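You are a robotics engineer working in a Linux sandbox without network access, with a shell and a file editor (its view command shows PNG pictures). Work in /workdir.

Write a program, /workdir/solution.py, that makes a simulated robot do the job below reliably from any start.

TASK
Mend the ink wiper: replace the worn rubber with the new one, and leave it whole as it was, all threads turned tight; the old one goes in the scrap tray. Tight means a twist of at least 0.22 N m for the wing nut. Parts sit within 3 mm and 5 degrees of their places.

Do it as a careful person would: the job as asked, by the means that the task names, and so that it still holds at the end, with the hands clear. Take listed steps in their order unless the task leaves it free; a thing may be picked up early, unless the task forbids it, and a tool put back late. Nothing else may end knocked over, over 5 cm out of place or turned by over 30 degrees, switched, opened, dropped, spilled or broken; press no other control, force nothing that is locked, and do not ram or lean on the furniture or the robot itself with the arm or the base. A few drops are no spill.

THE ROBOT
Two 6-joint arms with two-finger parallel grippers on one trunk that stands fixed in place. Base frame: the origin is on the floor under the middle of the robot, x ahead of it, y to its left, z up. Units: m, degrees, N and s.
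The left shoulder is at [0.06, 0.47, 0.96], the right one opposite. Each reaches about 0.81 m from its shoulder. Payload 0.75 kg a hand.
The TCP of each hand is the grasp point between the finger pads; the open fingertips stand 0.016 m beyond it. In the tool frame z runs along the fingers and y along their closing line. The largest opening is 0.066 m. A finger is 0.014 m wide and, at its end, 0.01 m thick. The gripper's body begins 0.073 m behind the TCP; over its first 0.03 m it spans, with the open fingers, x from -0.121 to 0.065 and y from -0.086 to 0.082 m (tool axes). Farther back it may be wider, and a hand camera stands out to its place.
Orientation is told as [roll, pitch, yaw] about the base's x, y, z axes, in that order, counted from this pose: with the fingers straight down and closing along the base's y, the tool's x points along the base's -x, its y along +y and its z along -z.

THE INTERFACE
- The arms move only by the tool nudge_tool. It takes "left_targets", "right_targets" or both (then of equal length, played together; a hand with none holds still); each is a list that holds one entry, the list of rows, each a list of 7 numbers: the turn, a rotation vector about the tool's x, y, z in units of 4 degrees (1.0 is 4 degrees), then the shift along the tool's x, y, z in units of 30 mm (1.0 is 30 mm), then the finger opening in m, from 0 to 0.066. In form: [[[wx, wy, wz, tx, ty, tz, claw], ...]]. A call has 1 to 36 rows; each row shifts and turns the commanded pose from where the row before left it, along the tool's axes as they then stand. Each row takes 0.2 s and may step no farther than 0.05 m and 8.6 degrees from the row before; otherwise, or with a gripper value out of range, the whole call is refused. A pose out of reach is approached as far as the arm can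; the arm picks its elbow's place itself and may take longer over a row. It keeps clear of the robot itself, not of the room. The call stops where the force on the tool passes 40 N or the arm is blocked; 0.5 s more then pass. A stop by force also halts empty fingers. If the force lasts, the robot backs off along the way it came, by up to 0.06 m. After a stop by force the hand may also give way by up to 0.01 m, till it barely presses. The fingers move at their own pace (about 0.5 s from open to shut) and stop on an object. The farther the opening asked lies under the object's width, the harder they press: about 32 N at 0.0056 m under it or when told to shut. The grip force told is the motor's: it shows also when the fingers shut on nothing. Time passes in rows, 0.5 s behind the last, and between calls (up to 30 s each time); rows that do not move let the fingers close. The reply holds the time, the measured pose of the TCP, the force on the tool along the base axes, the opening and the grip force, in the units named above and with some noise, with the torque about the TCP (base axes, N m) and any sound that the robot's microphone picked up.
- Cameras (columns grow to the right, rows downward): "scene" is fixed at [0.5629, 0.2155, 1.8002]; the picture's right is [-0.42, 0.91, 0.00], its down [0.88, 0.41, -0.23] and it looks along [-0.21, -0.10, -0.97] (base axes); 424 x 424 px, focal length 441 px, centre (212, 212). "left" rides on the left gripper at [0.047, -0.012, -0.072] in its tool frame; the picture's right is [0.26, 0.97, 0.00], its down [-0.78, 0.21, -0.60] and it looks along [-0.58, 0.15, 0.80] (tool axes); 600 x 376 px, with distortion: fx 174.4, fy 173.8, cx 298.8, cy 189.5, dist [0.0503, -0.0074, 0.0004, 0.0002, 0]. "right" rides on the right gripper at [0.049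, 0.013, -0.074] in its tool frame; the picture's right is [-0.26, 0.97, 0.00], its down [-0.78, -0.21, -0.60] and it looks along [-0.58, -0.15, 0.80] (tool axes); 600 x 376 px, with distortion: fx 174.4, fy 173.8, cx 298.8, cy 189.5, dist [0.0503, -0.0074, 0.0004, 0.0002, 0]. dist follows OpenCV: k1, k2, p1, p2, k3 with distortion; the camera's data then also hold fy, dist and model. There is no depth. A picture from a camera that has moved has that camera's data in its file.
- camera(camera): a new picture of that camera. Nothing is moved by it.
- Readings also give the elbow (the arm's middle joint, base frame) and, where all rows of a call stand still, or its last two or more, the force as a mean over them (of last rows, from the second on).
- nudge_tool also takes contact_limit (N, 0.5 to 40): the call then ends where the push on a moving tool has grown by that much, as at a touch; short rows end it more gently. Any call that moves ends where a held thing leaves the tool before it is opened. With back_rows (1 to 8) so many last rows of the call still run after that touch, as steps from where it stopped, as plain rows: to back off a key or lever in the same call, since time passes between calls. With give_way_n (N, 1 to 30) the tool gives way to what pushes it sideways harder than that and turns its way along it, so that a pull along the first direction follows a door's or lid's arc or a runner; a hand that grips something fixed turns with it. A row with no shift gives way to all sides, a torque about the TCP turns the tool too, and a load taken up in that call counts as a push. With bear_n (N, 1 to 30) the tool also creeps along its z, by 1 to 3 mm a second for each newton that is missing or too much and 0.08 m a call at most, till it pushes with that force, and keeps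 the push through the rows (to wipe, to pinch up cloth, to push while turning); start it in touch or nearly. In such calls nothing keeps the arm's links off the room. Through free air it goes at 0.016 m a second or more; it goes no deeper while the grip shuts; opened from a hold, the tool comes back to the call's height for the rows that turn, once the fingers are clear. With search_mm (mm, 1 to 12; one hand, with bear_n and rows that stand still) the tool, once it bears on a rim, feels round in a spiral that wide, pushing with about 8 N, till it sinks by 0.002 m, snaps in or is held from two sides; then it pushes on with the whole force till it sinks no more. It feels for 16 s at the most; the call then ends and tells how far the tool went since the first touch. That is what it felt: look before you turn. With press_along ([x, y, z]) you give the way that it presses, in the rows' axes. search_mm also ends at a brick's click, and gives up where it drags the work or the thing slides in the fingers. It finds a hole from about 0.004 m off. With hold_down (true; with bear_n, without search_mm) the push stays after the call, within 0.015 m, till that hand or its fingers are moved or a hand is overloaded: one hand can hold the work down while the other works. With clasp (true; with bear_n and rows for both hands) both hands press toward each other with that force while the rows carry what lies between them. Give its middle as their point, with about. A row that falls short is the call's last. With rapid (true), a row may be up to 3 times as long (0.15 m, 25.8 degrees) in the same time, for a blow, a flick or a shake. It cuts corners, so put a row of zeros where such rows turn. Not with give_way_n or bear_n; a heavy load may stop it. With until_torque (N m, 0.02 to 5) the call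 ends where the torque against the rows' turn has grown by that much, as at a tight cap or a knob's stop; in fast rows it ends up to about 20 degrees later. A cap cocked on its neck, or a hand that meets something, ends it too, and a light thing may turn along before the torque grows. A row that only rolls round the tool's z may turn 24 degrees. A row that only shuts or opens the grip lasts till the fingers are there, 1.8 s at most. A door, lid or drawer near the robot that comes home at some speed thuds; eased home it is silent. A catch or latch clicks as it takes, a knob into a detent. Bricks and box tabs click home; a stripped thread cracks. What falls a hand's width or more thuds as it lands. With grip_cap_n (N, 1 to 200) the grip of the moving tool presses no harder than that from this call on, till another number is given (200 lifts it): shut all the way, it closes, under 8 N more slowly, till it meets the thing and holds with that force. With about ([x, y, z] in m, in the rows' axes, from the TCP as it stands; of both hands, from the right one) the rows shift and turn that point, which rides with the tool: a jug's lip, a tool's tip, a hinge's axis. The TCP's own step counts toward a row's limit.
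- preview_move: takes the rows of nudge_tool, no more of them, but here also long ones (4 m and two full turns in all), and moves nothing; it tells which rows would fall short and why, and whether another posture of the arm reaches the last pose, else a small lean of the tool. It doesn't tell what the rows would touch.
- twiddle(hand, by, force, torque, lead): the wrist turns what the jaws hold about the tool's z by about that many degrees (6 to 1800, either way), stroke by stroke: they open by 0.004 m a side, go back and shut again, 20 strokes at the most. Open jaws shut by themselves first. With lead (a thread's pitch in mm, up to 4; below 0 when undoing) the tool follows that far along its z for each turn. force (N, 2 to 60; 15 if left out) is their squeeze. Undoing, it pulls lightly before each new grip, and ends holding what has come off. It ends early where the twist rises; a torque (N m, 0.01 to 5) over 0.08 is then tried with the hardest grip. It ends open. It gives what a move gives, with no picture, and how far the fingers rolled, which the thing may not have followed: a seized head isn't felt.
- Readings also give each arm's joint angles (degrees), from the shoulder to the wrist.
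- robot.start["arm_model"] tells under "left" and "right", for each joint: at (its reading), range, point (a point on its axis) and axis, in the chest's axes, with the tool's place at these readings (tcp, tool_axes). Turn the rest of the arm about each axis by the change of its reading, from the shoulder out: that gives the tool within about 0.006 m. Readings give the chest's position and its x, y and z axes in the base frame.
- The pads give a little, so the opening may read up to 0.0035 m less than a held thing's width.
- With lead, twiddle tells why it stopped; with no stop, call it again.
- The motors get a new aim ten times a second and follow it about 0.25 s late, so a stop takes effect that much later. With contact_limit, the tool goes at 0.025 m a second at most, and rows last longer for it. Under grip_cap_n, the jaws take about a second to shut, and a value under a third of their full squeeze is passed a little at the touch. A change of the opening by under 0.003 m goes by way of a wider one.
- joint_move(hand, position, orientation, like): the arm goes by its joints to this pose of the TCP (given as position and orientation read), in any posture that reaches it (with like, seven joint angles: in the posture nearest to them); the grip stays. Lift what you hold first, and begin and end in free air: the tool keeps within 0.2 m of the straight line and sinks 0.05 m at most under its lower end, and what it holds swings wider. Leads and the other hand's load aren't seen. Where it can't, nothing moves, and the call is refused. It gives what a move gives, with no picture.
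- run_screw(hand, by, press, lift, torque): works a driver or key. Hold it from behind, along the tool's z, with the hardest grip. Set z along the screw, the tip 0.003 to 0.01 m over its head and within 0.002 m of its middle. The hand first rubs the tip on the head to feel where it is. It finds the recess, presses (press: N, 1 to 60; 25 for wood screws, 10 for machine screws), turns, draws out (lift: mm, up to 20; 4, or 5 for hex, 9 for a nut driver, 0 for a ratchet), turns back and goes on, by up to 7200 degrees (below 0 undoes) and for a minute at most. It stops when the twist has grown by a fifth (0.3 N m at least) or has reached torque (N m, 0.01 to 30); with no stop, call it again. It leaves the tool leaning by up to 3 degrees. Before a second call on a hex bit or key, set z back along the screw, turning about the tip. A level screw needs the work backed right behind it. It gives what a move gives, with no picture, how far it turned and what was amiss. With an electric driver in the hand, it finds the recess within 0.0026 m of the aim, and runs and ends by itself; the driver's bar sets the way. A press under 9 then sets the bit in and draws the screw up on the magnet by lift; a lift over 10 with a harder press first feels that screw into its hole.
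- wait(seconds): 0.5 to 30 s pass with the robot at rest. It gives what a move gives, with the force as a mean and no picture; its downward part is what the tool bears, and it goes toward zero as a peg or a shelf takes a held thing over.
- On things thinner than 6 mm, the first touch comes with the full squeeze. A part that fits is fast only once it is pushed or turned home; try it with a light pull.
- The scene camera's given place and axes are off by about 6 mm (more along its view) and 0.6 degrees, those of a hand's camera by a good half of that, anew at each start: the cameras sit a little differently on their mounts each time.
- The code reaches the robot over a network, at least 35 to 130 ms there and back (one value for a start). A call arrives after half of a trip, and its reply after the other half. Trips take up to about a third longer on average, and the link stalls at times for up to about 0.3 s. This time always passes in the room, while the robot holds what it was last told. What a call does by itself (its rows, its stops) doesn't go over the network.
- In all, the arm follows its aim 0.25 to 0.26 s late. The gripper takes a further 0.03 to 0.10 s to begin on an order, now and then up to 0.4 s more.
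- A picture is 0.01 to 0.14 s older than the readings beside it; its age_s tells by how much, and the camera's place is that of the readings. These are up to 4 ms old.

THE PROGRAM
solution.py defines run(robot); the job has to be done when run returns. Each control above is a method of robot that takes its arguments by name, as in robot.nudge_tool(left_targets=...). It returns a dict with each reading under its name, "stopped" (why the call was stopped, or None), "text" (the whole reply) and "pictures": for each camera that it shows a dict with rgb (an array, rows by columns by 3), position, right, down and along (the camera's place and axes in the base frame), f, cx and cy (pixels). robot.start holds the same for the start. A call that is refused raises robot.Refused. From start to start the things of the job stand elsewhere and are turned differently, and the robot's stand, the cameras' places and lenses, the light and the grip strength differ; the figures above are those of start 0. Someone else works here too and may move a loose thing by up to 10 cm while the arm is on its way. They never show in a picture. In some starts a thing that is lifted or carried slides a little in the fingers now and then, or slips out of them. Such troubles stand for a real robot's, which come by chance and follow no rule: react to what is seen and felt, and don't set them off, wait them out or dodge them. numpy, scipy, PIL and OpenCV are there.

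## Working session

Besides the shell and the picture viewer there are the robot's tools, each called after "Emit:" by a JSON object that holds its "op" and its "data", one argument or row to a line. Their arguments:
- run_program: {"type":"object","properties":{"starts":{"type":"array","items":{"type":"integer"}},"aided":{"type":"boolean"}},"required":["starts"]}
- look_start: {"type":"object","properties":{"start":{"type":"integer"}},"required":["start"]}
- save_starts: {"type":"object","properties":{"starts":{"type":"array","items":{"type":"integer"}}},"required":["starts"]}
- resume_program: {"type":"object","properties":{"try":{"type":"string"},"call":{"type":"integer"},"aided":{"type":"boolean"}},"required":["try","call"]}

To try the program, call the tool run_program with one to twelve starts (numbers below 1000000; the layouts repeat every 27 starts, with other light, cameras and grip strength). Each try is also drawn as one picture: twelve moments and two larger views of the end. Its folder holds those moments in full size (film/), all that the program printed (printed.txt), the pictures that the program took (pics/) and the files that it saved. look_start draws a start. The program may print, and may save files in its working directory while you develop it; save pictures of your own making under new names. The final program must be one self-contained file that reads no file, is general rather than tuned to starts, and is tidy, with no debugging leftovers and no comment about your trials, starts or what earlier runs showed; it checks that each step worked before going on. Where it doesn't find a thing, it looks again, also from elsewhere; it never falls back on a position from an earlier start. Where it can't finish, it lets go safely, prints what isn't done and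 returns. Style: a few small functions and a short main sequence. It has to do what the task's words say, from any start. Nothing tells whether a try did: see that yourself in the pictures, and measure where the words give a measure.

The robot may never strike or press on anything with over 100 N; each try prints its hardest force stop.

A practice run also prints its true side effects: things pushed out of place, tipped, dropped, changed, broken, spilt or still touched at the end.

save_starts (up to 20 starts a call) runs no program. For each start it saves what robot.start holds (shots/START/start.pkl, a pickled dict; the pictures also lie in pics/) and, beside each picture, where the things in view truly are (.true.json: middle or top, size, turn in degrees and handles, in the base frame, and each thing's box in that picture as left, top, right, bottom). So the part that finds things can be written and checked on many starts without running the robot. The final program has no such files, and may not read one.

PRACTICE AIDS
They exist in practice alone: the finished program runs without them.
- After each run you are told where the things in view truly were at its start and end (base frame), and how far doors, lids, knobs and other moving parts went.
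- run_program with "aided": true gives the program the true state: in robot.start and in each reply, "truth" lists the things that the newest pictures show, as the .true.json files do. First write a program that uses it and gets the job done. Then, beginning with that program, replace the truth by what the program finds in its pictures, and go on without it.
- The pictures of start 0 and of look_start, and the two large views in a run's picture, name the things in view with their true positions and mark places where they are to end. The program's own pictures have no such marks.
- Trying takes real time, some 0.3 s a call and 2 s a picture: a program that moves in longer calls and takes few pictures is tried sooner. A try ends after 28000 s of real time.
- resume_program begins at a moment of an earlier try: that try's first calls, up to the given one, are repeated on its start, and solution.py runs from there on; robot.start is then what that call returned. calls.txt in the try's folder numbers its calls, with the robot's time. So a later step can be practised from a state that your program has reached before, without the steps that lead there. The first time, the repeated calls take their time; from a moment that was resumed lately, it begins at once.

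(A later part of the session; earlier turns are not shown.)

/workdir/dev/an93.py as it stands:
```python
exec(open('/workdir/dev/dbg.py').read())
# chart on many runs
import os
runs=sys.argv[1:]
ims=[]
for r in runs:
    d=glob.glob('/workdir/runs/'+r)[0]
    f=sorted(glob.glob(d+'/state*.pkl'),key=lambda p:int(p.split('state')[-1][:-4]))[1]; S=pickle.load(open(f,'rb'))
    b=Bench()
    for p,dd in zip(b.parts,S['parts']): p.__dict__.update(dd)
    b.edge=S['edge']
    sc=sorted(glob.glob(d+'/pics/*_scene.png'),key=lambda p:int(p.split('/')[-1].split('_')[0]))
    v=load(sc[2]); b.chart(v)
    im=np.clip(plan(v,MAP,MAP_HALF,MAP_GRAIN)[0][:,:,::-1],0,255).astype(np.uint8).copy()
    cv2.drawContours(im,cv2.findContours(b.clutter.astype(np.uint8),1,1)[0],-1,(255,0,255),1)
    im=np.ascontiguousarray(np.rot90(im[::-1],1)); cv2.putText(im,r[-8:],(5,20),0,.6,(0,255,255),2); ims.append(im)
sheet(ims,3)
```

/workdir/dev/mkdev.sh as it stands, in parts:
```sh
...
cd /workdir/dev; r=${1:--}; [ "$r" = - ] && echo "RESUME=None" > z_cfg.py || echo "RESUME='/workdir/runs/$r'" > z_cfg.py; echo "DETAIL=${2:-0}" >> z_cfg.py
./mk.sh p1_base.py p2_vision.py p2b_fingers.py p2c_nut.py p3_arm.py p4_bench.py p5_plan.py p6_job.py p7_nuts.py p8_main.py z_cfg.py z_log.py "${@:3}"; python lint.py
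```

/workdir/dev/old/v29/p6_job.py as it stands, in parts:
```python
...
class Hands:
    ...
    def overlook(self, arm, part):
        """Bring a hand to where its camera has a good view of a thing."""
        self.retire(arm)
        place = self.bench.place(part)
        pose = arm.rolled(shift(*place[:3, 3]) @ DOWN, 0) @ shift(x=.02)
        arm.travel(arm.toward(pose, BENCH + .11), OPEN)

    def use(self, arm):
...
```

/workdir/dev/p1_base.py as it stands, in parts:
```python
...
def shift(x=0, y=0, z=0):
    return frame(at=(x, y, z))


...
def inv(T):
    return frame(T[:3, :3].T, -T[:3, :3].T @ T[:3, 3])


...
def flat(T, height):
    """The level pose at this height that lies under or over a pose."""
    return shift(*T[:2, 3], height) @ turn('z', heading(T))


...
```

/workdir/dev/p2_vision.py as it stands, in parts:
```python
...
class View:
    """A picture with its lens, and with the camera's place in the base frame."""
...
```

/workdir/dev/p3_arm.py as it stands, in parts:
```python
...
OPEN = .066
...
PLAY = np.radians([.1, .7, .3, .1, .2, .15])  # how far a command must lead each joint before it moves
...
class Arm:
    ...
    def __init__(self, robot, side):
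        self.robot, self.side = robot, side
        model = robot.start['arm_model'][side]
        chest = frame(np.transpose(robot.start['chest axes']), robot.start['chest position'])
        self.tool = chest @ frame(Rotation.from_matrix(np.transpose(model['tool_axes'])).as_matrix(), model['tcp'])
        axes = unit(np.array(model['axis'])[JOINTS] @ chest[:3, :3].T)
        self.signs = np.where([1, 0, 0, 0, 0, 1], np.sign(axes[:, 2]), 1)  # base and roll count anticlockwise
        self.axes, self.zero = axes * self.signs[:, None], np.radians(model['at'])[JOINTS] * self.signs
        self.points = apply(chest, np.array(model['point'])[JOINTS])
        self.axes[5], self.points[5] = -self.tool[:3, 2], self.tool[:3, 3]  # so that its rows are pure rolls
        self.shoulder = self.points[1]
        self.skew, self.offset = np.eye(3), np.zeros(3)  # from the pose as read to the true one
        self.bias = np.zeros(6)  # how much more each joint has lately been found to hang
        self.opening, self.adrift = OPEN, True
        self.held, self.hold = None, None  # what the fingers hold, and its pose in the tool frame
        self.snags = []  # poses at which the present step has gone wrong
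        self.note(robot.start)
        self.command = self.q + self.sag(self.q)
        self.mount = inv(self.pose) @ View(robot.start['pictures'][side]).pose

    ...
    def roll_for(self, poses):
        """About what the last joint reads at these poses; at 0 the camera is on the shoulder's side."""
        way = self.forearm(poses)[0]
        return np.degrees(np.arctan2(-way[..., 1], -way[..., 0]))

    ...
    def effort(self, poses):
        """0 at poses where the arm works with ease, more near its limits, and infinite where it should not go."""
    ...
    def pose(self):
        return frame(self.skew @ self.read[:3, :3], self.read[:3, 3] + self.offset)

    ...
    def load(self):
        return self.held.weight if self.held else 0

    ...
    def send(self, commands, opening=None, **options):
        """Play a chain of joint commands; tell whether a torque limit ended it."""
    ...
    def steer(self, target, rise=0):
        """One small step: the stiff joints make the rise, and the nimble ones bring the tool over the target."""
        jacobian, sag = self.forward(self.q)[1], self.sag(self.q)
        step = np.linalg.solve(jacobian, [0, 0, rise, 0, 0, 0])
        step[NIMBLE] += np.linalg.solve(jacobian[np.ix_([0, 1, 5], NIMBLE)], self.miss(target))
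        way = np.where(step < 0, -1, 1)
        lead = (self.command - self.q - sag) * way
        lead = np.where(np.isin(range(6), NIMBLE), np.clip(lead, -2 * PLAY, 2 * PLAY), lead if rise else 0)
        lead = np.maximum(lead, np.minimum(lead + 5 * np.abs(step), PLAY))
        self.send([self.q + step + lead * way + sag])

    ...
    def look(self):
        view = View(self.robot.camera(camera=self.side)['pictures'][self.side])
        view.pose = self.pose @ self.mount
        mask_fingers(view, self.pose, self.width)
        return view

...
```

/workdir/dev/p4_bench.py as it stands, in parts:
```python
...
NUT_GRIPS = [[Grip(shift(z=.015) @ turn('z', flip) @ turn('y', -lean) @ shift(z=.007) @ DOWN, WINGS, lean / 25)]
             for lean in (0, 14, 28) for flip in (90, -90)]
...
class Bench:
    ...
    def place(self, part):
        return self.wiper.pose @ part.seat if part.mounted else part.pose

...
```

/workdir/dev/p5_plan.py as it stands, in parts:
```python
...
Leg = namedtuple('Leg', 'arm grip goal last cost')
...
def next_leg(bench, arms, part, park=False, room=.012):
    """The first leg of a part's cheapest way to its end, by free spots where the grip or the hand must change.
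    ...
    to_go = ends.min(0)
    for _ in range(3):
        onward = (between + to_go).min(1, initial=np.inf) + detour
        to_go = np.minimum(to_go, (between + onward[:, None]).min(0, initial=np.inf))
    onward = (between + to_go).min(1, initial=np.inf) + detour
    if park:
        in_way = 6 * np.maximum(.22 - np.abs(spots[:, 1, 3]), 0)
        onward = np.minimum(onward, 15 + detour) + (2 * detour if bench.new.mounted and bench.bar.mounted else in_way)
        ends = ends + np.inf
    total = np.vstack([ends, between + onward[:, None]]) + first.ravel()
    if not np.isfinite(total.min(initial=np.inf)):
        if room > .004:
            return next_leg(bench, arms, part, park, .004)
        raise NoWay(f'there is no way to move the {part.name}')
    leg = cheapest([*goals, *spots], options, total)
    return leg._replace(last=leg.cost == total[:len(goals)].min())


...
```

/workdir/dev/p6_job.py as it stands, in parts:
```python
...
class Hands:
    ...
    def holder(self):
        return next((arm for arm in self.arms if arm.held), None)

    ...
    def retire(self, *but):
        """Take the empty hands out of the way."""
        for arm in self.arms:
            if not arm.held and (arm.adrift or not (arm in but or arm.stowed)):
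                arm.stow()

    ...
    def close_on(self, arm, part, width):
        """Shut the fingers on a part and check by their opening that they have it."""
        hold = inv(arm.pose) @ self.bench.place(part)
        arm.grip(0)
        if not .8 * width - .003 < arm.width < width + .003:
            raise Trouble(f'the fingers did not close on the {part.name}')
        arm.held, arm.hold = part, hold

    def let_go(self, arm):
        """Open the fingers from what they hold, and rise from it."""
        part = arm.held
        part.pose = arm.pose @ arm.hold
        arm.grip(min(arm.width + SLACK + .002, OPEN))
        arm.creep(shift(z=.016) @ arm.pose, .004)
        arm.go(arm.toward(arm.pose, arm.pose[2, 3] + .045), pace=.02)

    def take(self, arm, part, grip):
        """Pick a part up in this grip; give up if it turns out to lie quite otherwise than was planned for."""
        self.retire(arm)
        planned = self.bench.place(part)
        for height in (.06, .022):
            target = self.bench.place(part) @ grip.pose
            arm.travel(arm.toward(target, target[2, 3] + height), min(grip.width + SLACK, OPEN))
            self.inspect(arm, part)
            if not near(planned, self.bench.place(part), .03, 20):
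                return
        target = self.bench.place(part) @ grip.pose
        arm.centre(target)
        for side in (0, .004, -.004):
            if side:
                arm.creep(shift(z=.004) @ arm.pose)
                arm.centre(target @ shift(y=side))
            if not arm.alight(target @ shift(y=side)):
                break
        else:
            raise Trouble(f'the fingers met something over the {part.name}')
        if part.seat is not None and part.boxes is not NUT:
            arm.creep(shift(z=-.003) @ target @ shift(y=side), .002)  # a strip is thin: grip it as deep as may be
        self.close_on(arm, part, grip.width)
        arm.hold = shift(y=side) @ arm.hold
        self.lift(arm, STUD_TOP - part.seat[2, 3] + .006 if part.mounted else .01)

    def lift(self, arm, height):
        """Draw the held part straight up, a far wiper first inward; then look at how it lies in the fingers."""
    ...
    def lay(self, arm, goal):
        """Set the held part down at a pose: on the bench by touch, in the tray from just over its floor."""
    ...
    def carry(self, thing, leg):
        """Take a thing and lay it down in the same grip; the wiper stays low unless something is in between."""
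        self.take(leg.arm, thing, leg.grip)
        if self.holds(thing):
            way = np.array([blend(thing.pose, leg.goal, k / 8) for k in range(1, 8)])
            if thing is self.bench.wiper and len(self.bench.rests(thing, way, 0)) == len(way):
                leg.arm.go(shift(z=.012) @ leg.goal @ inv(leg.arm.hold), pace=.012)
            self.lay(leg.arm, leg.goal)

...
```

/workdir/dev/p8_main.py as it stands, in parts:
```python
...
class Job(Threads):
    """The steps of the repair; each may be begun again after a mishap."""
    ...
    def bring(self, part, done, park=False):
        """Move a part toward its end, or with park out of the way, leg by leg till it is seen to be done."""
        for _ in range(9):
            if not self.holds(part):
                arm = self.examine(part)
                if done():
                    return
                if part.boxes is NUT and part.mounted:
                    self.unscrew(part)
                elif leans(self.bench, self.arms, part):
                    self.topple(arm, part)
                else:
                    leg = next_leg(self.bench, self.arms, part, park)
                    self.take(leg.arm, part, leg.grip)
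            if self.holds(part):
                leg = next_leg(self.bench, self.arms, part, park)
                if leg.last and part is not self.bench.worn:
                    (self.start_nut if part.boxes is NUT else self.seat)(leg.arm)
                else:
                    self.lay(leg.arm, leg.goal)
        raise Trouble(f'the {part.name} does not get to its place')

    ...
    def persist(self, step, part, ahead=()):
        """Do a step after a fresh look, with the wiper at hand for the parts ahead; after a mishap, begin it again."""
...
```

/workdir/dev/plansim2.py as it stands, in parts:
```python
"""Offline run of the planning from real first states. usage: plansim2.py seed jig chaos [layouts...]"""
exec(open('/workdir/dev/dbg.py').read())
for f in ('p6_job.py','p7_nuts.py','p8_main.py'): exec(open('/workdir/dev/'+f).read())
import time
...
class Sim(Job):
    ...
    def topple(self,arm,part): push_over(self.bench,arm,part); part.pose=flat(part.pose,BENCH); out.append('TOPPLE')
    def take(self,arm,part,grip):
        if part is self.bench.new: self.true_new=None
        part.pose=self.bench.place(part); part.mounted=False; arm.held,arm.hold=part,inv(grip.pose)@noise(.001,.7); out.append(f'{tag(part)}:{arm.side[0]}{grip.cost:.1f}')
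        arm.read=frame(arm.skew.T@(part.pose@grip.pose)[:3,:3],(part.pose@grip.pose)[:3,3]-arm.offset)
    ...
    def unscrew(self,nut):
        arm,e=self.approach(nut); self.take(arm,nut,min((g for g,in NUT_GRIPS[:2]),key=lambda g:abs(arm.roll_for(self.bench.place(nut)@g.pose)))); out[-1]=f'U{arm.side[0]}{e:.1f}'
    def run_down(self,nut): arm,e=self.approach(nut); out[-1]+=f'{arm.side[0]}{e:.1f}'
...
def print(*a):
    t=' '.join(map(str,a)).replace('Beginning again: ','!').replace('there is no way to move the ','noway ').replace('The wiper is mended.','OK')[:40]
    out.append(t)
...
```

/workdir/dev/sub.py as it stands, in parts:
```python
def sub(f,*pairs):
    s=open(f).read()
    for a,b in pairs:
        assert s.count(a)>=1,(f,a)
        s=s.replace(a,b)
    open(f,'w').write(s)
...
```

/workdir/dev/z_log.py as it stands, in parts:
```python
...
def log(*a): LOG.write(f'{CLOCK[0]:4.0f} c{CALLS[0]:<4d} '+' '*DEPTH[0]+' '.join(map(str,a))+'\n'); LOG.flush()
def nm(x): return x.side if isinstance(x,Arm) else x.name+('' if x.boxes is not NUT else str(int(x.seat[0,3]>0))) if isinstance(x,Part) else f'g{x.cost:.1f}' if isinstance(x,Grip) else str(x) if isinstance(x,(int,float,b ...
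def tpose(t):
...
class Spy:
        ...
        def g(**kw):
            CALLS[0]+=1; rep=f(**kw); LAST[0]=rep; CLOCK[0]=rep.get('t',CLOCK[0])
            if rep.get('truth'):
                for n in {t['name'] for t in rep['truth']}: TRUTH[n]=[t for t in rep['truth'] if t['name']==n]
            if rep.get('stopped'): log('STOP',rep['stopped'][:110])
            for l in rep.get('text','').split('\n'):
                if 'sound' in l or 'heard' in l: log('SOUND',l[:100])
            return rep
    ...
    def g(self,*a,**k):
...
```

```bash
cd /workdir/dev; awk '{$1=$1};1' /workdir/runs/037_start306/log.txt | sed -n '244,262p;300,345p' | cut -c1-170; echo; awk '{$1=$1};1' /workdir/runs/037_start275/log.txt | sed -n '84,97p;225,330p' | grep -v "creep" | cut -c1-150; cat /workdir/runs/037_start275/printed.txt | tail -20 | cut -c1-150
```

```text
818 c709 leg left g1.0 [439. 10.9 760. -88.8] True
818 c709 take left new rubber g1.0
822 c711 locate new rubber [-1.6 0.9 0.9 -0.9 0.3 -0.4] s0.95 n210 k5 [581.2 258.6 766.6 164.8] new[591. 280. 768.]y166.0t15
824 c713 locate new rubber [-0.1 -0.3 0.5 1. -0.1 0.2] s0.95 n188 k5 [581.4 258.9 767. 164.8] new[591. 280. 768.]y166.0t15
834 c725 creep 54.7>27.4 of 27.5 [ 0.6 -0.3 -0.3] tilt0.8 b[0.09, 0.07]
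841 c734 creep 28.7>27.3 of 24.5 TOUCH [-0.9 -0.2 0. ] tilt1.1 b[0.23, -0.12]
843 c736 closed w49.5 [-9. -9.9 13.7]
847 c741 creep 27.6>40.3 of 37.6 [-0.4 -0.5 0.1] tilt0.7 b[-0.46, 0.45]
847 c742 regard [-1. -0.6 -0.4 -0.1 -0.3 -0.5] s0.96 n127 k4 rel [-244.8 149.1 29.5 9. -14.4 -104.9] true [-248.8 148.1 32. -106. ]t16
847 c742 leg left g0.3 [439. 10.9 760. -88.8] True
847 c742 seat left
857 c746 locate wiper [-4.3 0. -1.3 -0.3 0.5 0. ] s0.87 n113 k2
857 c746 regard [ 1.4 0.1 0.9 1.2 0.3 -0.1] s1.00 n170 k4 rel [ 5.4 -45.3 57.2 1.4 -0.1 -0.2] true [ 4.6 -45.8 60. 0. ]t2
859 c748 locate wiper [ 0.5 -0.2 0.5 -0.3 0.4 0. ] s0.84 n100 k2
859 c748 regard [ 0.1 0. 0.1 0.2 -0. 0. ] s1.00 n170 k4 rel [ -0.7 -45.9 55.1 0.5 -0.3 -0.3] true [ -1.4 -46.7 59. 0. ]t1
859 c748 TROUBLE the left arm cannot reach [0.4 0. 0.8]
859 c748 free_hands
865 c755 creep 68.1>92.6 of 92.1 [ 0.8 -0.3 0.1] tilt0.4 b[-0.56, 0.42]
868 c758 survey
916 c810 seat left
918 c812 locate wiper [-0.2 -0.3 -0.1 -0.1 0. -0.1] s0.95 n118 k2
918 c812 regard [-0. -0. -0. -0. 0. 0.] s0.99 n127 k4 rel [ 1.3 -44.1 58.3 0.5 -0.7 0.1] true [ 2.6 -43.8 64. 0. ]t0
920 c814 locate wiper [0.3 0.1 0.1 0. 0.1 0.1] s0.94 n112 k2
920 c814 regard [ 0.1 0. 0.1 0. 0. -0. ] s1.00 n128 k4 rel [ 1.5 -43.3 56.4 0.2 -0.3 -0.1] true [ 2.6 -42.8 62. 0. ]t1
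920 c814 TROUBLE the left arm cannot reach [0.4 0. 0.8]
920 c814 free_hands
925 c820 creep 69.5>96.2 of 93.5 [-1.3 0.7 0. ] tilt0.0 b[-0.49, 0.2]
928 c823 tight spots
928 c823 free_hands
931 c825 survey
931 c826 tight spots
931 c826 free_hands
935 c828 tight spots
935 c828 free_hands
938 c830 survey
938 c831 tight spots
938 c831 free_hands
942 c833 tight spots
942 c833 free_hands
945 c835 survey
945 c836 tight spots
945 c836 free_hands
948 c838 tight spots
971 c864 creep 103.5>18.5 of 16.0 TOUCH [-0.4 0.8 -0.1] tilt1.3 b[0.08, -0.01]
971 c864 release lead -0.26 T -0.01 F [4.6, -5.6, 10.5] w 0.0495
973 c866 SOUND heard: thud
978 c872 creep 19.9>37.8 of 35.9 [-0.3 0.5 -0. ] tilt0.4 b[-0.4, 0.05]
979 c873 free_hands
992 c880 END real 1215

291 c227 take left wiper g1.1
297 c229 locate wiper [-3.3 7.6 2.5 1.8 0.7 1.7] s0.73 n184 k2
299 c231 locate wiper [-1. 0.6 0.4 -0. 0.2 0.1] s0.76 n178 k2
316 c252 closed w29.7 [-15.6 45.9 29.9]
320 c258 regard [ 0.6 0.3 -0.1 0.3 0. 0.2] s0.77 n113 k4 rel [ 0.1 1.8 11.7 0.8 0.3 -0. ] true
323 c259 lay left
338 c278 TROUBLE something holds the left hand back
338 c278 free_hands
348 c290 lay left
367 c311 TROUBLE something holds the left hand back
918 c843 ===== remove worn rubber
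918 c843 survey
923 c846 examine scrap tray
928 c848 locate scrap tray [ 3. -0.6 2. 0. -0.8 -0. ] s0.67 n278 k4 [ 525. -124.9 752. -6. ] scrap[ 515. -120. 765.]y-95.0t0
933 c850 locate scrap tray [ 3.2 0.8 -1.7 2.2 0.8 0.4] s0.72 n507 k2 [ 528.3 -124.4 750.4 -5.7] scrap[ 515. -120. 765.]y-95.0t0
933 c850 examine worn rubber
943 c854 locate wiper [ 9.3 -11.4 -3.7 -0.2 -1.2 -2.3] s0.94 n300 k2
943 c854 tight spots
943 c854 examine worn rubber
947 c856 locate wiper [-0.3 0.6 -0.3 -0.1 -0.4 -0.1] s0.95 n310 k2
947 c856 tight spots
947 c856 free_hands
953 c860 survey
957 c863 tight spots
957 c863 leg left g1.1 [443.4 150. 750. -90. ] False
957 c863 tight spots
957 c863 tight spots
957 c863 tight spots
957 c863 leg left g1.1 [443.4 150. 750. -90. ] False
957 c863 tight spots
957 c863 tight spots
957 c863 tight spots
957 c863 tight spots
957 c863 examine new rubber
978 c865 locate new rubber [ -0.6 5.9 -11.3 0.9 -0.2 2. ] s0.98 n247 k1 [438. 160.7 750.7 104. ] new[444. 167. 754.]y103.0t0
978 c865 locate wiper [-0.8 -2. -1.4 -1.3 0.4 0.6] s0.91 n360 k2
978 c865 relate -> False [ 5.9 -72.4 0.6 -0.2 -0.6 179.2] true [ 5.4 -72.6 4. 179. ]t0
978 c865 take left new rubber g3.7
984 c867 locate new rubber [ 9.3 -14.8 -0.2 0.4 -1.7 2. ] s0.97 n174 k1 [450.1 173.3 750.4 106. ] new[444. 167. 754.]y103.0t0
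987 c870 locate new rubber [-1.6 -0.6 -2. -0.3 -0.1 0.2] s0.96 n172 k1 [451.1 172. 748.4 106.2] new[444. 167. 754.]y103.0t0
1006 c892 TROUBLE the fingers met something over the new rubber
1006 c892 free_hands
1016 c904 survey
1022 c908 examine scrap tray
1027 c910 locate scrap tray [-1.7 -0.5 1.4 0.2 -0.4 -0.3] s0.66 n266 k4 [ 526.5 -124.7 751.4 -5.9] scrap[ 515. -120. 765.]y-95.0t0
1032 c912 locate scrap tray [ 1.1 0.3 -0.8 0.4 0.3 0.4] s0.63 n466 k4 [ 527.6 -124.5 750.6 -5.6] scrap[ 515. -120. 765.]y-95.0t0
1039 c914 locate scrap tray [-1.3 -0.3 1.7 -0.6 0.2 -0.1] s0.75 n442 k2 [ 527. -124.6 751.7 -5.7] scrap[ 515. -120. 765.]y-95.0t0
1039 c914 examine worn rubber
1049 c918 locate wiper [ 3.9 5. -0.1 -0.6 -0.1 -0.5] s0.94 n358 k2
1049 c918 tight spots
1049 c918 examine worn rubber
1053 c920 locate wiper [-0. 0.1 0. -0.1 0. 0. ] s0.92 n351 k2
1053 c920 tight spots
1053 c920 leg left g0.8 [651.8 155.8 750. -60. ] False
1053 c920 leg left g0.8 [651.8 155.8 750. -60. ] False
1053 c920 take left worn rubber g0.8
1059 c922 locate wiper [-5.4 6.7 5.1 0.5 0.8 1.3] s0.94 n279 k2
1061 c924 locate wiper [-0.5 0.8 -0.7 0.1 0.1 0.1] s0.93 n278 k2
1080 c946 closed w49.1 [-13.1 -9.5 16.8]
1089 c958 regard [ 1.1 2.4 -0.4 0.7 0.3 0.4] s0.96 n118 k4 rel [ 0.3 2.1 38.7 1.1 0.8 0.2] true [-1.4 0.6 43. 0. ]t2
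1089 c958 tight spots
1089 c958 free_hands
1098 c967 survey
1098 c968 tight spots
1098 c968 tight spots
1098 c968 free_hands
1102 c970 tight spots
1102 c970 free_hands
1105 c972 survey
1105 c973 tight spots
1105 c973 tight spots
1105 c973 free_hands
1109 c975 tight spots
1109 c975 free_hands
1111 c977 survey
1111 c978 tight spots
1111 c978 tight spots
1111 c978 free_hands
1115 c980 tight spots
1115 c980 free_hands
1118 c982 survey
1118 c983 tight spots
1118 c983 tight spots
1118 c983 free_hands
1121 c985 tight spots
1121 c985 free_hands
1124 c987 survey
1124 c988 tight spots
1124 c988 tight spots
1124 c988 free_hands
1128 c990 tight spots
1128 c990 free_hands
1131 c992 survey
1131 c993 tight spots
1131 c993 tight spots
1131 c993 free_hands
1135 c995 tight spots
1154 c1018 release lead 0.17 T -0.1 F [-4.4, 1.9, 10.3] w 0.0492
1162 c1026 free_hands
1171 c1033 END real 1388
Beginning again: something holds the left hand back
Beginning again: something holds the left hand back
Beginning again: something holds the left hand back
Beginning again: something holds the left hand back
Beginning again: there is no way to move the worn rubber
Beginning again: the fingers met something over the new rubber
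Beginning again: there is no way to move the worn rubber
Beginning again: there is no way to move the worn rubber
Beginning again: there is no way to move the worn rubber
Beginning again: there is no way to move the worn rubber
Beginning again: there is no way to move the worn rubber
Beginning again: there is no way to move the worn rubber
Beginning again: there is no way to move the worn rubber
Beginning again: there is no way to move the worn rubber
Beginning again: there is no way to move the worn rubber
Beginning again: there is no way to move the worn rubber
Beginning again: there is no way to move the worn rubber
Beginning again: there is no way to move the worn rubber
Stopped: the work on the worn rubber keeps failing. Not done: remove worn rubber, fit new rubber, fit clamp bar, fasten wing nut, fasten wing nut, thr
While withdrawing: there is no way to move the worn rubber
```

```bash
cd /workdir/dev; python an93.py 037_start275 037_start306 037_start304 037_start329 037_start358 037_start360; cat dbg.py | head -60
```

```text
import pickle,sys,glob,json
for f in ('p1_base.py','p2_vision.py','p2b_fingers.py','p2c_nut.py','p3_arm.py','p4_bench.py','p5_plan.py'): exec(open('/workdir/dev/'+f).read())
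np.set_printoptions(suppress=True,linewidth=200,precision=2)
def toolpose(rep,h): return shift(*rep[h+'_position'])@turn('xyz',rep[h+'_orientation'])@DOWN
def overlay(view,bodies,sc=3,im=None,crop=True,pad=25):
    if im is None: im=cv2.resize(np.clip(view.rgb[:,:,::-1],0,255).astype(np.uint8),None,fx=sc,fy=sc,interpolation=cv2.INTER_CUBIC)
    al=[]
    for k,(boxes,pose) in enumerate(bodies):
        P,n,ch,alone=expected_edges(view,boxes,pose,[b for j,b in enumerate(bodies) if j!=k])
        P=P[:,:3]
        if not len(P): continue
        uv=view.pixels(apply(pose,P)); off,met=snap(view,uv,n,ch,2); al.append(uv)
        for q,m,o in zip(uv,met,off):
            cv2.circle(im,tuple(np.round(((q+.5)*sc-.5)*16).astype(int)),20,(255,0,0) if m and abs(o)<1 else (0,0,255) if m else (255,0,255),-1,cv2.LINE_AA,4)
    if crop and al:
        al=np.vstack(al); lo=np.maximum(al.min(0)-pad,0)*sc; hi=(al.max(0)+pad)*sc
        im=im[int(lo[1]):int(hi[1]),int(lo[0]):int(hi[0])]
    return im
def sheet(ims,cols,out='/workdir/dev/a.png',size=None):
    if size: ims=[cv2.resize(i,None,fx=min(size/i.shape[0],size/i.shape[1]),fy=min(size/i.shape[0],size/i.shape[1]),interpolation=cv2.INTER_AREA) for i in ims]
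    H=max(i.shape[0] for i in ims);W=max(i.shape[1] for i in ims)
    ims=[cv2.copyMakeBorder(i,0,H-i.shape[0],0,W-i.shape[1],0) for i in ims]
    while len(ims)%cols: ims.append(ims[0]*0)
    cv2.imwrite(out,np.vstack([np.hstack(ims[i:i+cols]) for i in range(0,len(ims),cols)]))
def six(T): return np.r_[T[:3,3]*1000,np.degrees(rotvec(T))]
def load(path):
    d=json.load(open(path[:-4]+'.json')); d['rgb']=cv2.imread(path)[:,:,::-1]; return View(d)
class Run:
    def __init__(s,d):
        s.d=d if d.startswith('/') else glob.glob('/workdir/runs/'+d+'*')[0]; s.S=pickle.load(open(s.d+'/shots.pkl','rb'))
        s.pics=sorted(glob.glob(s.d+'/pics/*_*.png'),key=lambda p:int(p.split('/')[-1].split('_')[0]))
    def view(r,s):
        own=[p for p in r.pics if p.endswith(s['side']+'.png') and not p.split('/')[-1].startswith('000')]
        v=load(own[[x['call'] for x in r.S if x['side']==s['side']].index(s['call'])]); v.pose=s['tool']@s['mount']; mask_fingers(v,s['tool'],s['width']); return v
    def at(r,c): return [x for x in r.S if x['call']==c][0]
def BX(bs): return [Box(*b) for b in bs]
def iview(i):
    v=View.__new__(View); v.__dict__.update(i['view']); v.rgb=v.rgb.astype(np.float32); v.clear=v.clear.astype(np.float32); return v
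def restore(run,call):
    R=Run(run); f=max((p for p in glob.glob(R.d+'/state*.pkl') if int(p.split('state')[-1][:-4])<=call),key=lambda p:int(p.split('state')[-1][:-4])); S=pickle.load(open(f,'rb'))
    class Rb: start=S['start']
    arms=[Arm(Rb,s) for s in('left','right')]; b=Bench()
    for p,d in zip(b.parts,S['parts']): p.__dict__.update(d)
    for a,d in zip(arms,S['arms']): a.__dict__.update(d)
    b.edge=S['edge']; return R,b,arms,[load(p) for p in R.pics if 'scene' in p][:]
```

View /workdir/dev/a.png

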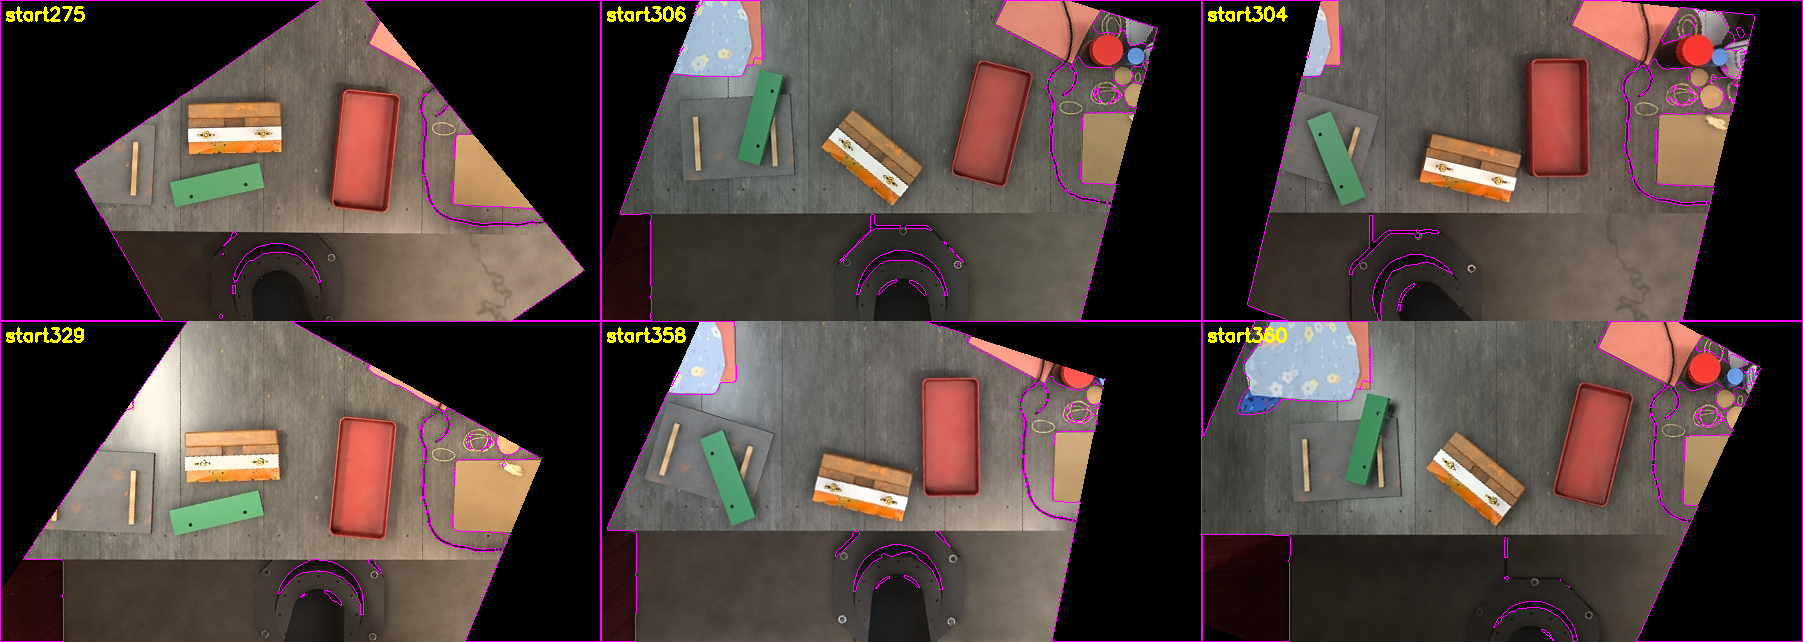

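```bash
cd /workdir/runs; for d in 03[5-7]_start*; do s=${d##*start}; echo -n "$d L$((s%27)) "; grep -m1 "true_up ->" $d/log.txt | sed -E 's/.*board \[/[/; s/ +/ /g' | cut -c1-90; done 2>/dev/null | sort -k2,2V | awk '{$1=$1};1'; cd /workdir/dev; python - <<'P'
import pickle,numpy as np
np.set_printoptions(suppress=True,precision=0)
for I in pickle.load(open('init.pkl','rb')):
    S=pickle.load(open(I['state'],'rb')); print(I['layout'],S['parts'][3]['pose'][:2,3]*1000,round(S['edge'],3),end=' | ')
P
```

```text
035_start272 L2 [411.9 269.1 -88. ] spares[432. 280. 759.]y-89.0t0 edge 0.328
035_start275 L5 [490. 403.9 -93. ] spares[487. 402. 759.]y-93.0t0 edge 0.402
036_start275 L5 [490. 403.9 -93. ] spares[487. 402. 759.]y-93.0t0 edge 0.402
036_start302 L5 [476. 396. -92.] spares[487. 402. 759.]y-93.0t0 edge 0.392
036_start329 L5 [472.1 406. -92. ] spares[487. 402. 759.]y-93.0t0 edge 0.388
037_start275 L5 [490. 403.9 -93. ] spares[487. 402. 759.]y-93.0t0 edge 0.402
037_start329 L5 [472.1 406. -92. ] spares[487. 402. 759.]y-93.0t0 edge 0.388
037_start356 L5 [470. 404.1 -92. ] spares[487. 402. 759.]y-93.0t0 edge 0.386
036_start304 L7 [535.5 378.8 75. ] spares[549. 382. 759.]y-107.0t0 edge 0.430
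036_start331 L7 [551.1 377.2 74. ] spares[549. 382. 759.]y-107.0t0 edge 0.444
037_start304 L7 [535.5 378.8 75. ] spares[549. 382. 759.]y-107.0t0 edge 0.430
037_start358 L7 [543.8 384.8 73. ] spares[549. 382. 759.]y-107.0t0 edge 0.435
035_start279 L9 [531.7 334. -88. ] spares[551. 331. 759.]y-87.0t0 edge 0.427
036_start279 L9 [531.7 334. -88. ] spares[551. 331. 759.]y-87.0t0 edge 0.427
036_start306 L9 [539.7 328. -87. ] spares[551. 331. 759.]y-87.0t0 edge 0.431
036_start333 L9 [533.7 343.9 -87. ] spares[551. 331. 759.]y-87.0t0 edge 0.430
037_start306 L9 [539.7 328. -87. ] spares[551. 331. 759.]y-87.0t0 edge 0.431
037_start360 L9 [534.3 310.4 -88. ] spares[551. 331. 759.]y-87.0t0 edge 0.427
035_start288 L18 [403.5 201.5 84. ] spares[404. 185. 759.]y-96.0t0 edge 0.272
036_start288 L18 [403.5 201.5 84. ] spares[404. 185. 759.]y-96.0t0 edge 0.272
036_start315 L18 [388.9 184.6 84. ] spares[404. 185. 759.]y-96.0t0 edge 0.268
037_start315 L18 [388.9 184.6 84. ] spares[404. 185. 759.]y-96.0t0 edge 0.268
037_start342 L18 [406.7 175.7 84. ] spares[404. 185. 759.]y-96.0t0 edge 0.281
036_start318 L21 [426.5 203. -82. ] spares[435. 205. 759.]y-83.0t0 edge 0.332
036_start319 L22 [442.3 266.2 82. ] spares[441. 280. 759.]y-98.0t0 edge 0.348
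037_start319 L22 [442.3 266.2 83. ] spares[441. 280. 759.]y-98.0t0 edge 0.349
5 [472. 422.] 0.388 | 6 [368. 290.] 0.258 | 7 [538. 384.] 0.434 | 12 [352. 220.] 0.268 | 13 [466. 364.] 0.368 | 1 [316. 245.] 0.212 | 3 [376. 472.] 0.285 | 4 [446. 310.] 0.318 | 10 [430. 396.] 0.326 | 14 [426. 283.] 0.335 | 16 [382. 308.] 0.291 | 17 [436. 350.] 0.334 | 20 [368. 370.] 0.277 | 23 [420. 184.] 0.322 | 24 [374. 331.] 0.27 | Traceback (most recent call last):
  File "<stdin>", line 4, in <module>
TypeError: 'NoneType' object is not subscriptable
```

```bash
cd /workdir/dev; python - <<'P'
from sub import *
sub('p3_arm.py',
("np.minimum(lead + 5 * np.abs(step), PLAY))","np.minimum(lead + np.minimum(5 * np.abs(step), 3 * PLAY), PLAY))"),
("        self.snags = []","        self.refuge = None  # where that may be laid down if no better place is found\n        self.snags = []"))
sub('p6_job.py',
("""        hold = inv(arm.pose) @ self.bench.place(part)
        arm.grip(0)
""","""        place = self.bench.place(part)
        hold = inv(arm.pose) @ place
        arm.grip(0)
"""),
("        arm.held, arm.hold = part, hold\n","        arm.held, arm.hold, arm.refuge = part, hold, flat(place, place[2, 3])\n"),
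('''    def take(self, arm, part, grip):
        """Pick a part up in this grip; give up if it turns out to lie quite otherwise than was planned for."""
        self.retire(arm)
        planned = self.bench.place(part)
''','''    def take(self, part, leg):
        """Pick a part up for a leg of its way; give up if it turns out to lie quite otherwise than was planned for."""
        arm, grip, planned = leg.arm, leg.grip, self.bench.place(part)
        self.retire(arm)
'''),
("        arm.hold = shift(y=side) @ arm.hold\n","        arm.hold = shift(y=side) @ arm.hold\n        if part.mounted or not leg.last:\n            arm.refuge = leg.goal\n"),
("self.take(leg.arm, thing, leg.grip)","self.take(thing, leg)"))
sub('p8_main.py',
("""                    leg = next_leg(self.bench, self.arms, part, park)
                    self.take(leg.arm, part, leg.grip)
""","""                    self.take(part, next_leg(self.bench, self.arms, part, park))
"""),
("""            part = arm.held
            self.lay(arm, part.pose if part.seat is None else next_leg(self.bench, self.arms, part, True).goal)
""","""            part = arm.held
            try:
                goal = part.pose if part.seat is None else next_leg(self.bench, self.arms, part, True).goal
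            except NoWay:
                goal = arm.refuge
            self.lay(arm, goal)
"""))
sub('p5_plan.py',
("""        ends = ends + np.inf
    total""","""        ends = ends + np.inf
    if part is not bench.worn:  # to go straight to the seat, the hand must get there canted as it is
        efforts = [arm.effort(goals @ (inv(holder.hold) if holder else grip.pose)) for arm, grip in options]
        ends = np.where(np.isinf(efforts).T, np.inf, ends)
    total"""))
sub('plansim2.py',("    def take(self,arm,part,grip):\n","    def take(self,part,leg):\n        arm,grip=leg.arm,leg.grip; arm.refuge=leg.goal if part.mounted or not leg.last else flat(part.pose,part.pose[2,3])\n"),
("self.take(arm,nut,min((g for g,in NUT_GRIPS[:2]),key=lambda g:abs(arm.roll_for(self.bench.place(nut)@g.pose))))","self.take(nut,Leg(arm,min((g for g,in NUT_GRIPS[:2]),key=lambda g:abs(arm.roll_for(self.bench.place(nut)@g.pose))),self.bench.place(nut),False,0))"))
sub('z_log.py',("def nm(x): return x.side if","def nm(x): return f'{x.arm.side} g{x.grip.cost:.1f}' if isinstance(x,Leg) else x.side if"))
P
grep -n "\.take(" p*.py z_*.py | head; cat > z_view.py <<'P'
def run(robot):
    job=Job(Spy(robot)); J[0]=job; b=job.bench
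    job.persist(job.true_up,b.wiper)
    out=dict(parts=[{k:getattr(p,k) for k in('pose','seat','mounted','lost')} for p in b.parts],edge=b.edge,views=[])
    out['scene']=View(robot.camera(camera='scene')['pictures']['scene']).__dict__
    for arm in job.arms:
        for o in (OPEN,0):
            arm.send([arm.command]*3,o); out['views'].append(arm.look().__dict__)
    pickle.dump(out,open('views.pkl','wb'))
P
./mkdev.sh - 0 z_view.py
```

```text
p6_job.py:249:        self.take(thing, leg)
p8_main.py:28:                    self.take(part, next_leg(self.bench, self.arms, part, park))
plansim.py:39:        arm,e=self.approach(nut); self.take(arm,nut,min((g for g,in NUT_GRIPS[:2]),key=lambda g:abs(arm.roll_for(self.bench.place(nut)@g.pose)))); out[-1]=f'U{arm.side[0]}{e:.1f}'
plansim.py:46:            self.take(leg.arm,self.bench.wiper,leg.grip); self.lay(leg.arm,leg.goal)
plansim2.py:56:        arm,e=self.approach(nut); self.take(nut,Leg(arm,min((g for g,in NUT_GRIPS[:2]),key=lambda g:abs(arm.roll_for(self.bench.place(nut)@g.pose))),self.bench.place(nut),False,0)); out[-1]=f'U{arm.side[0]}{e:.1f}'
undefined set()
unused [] []
```

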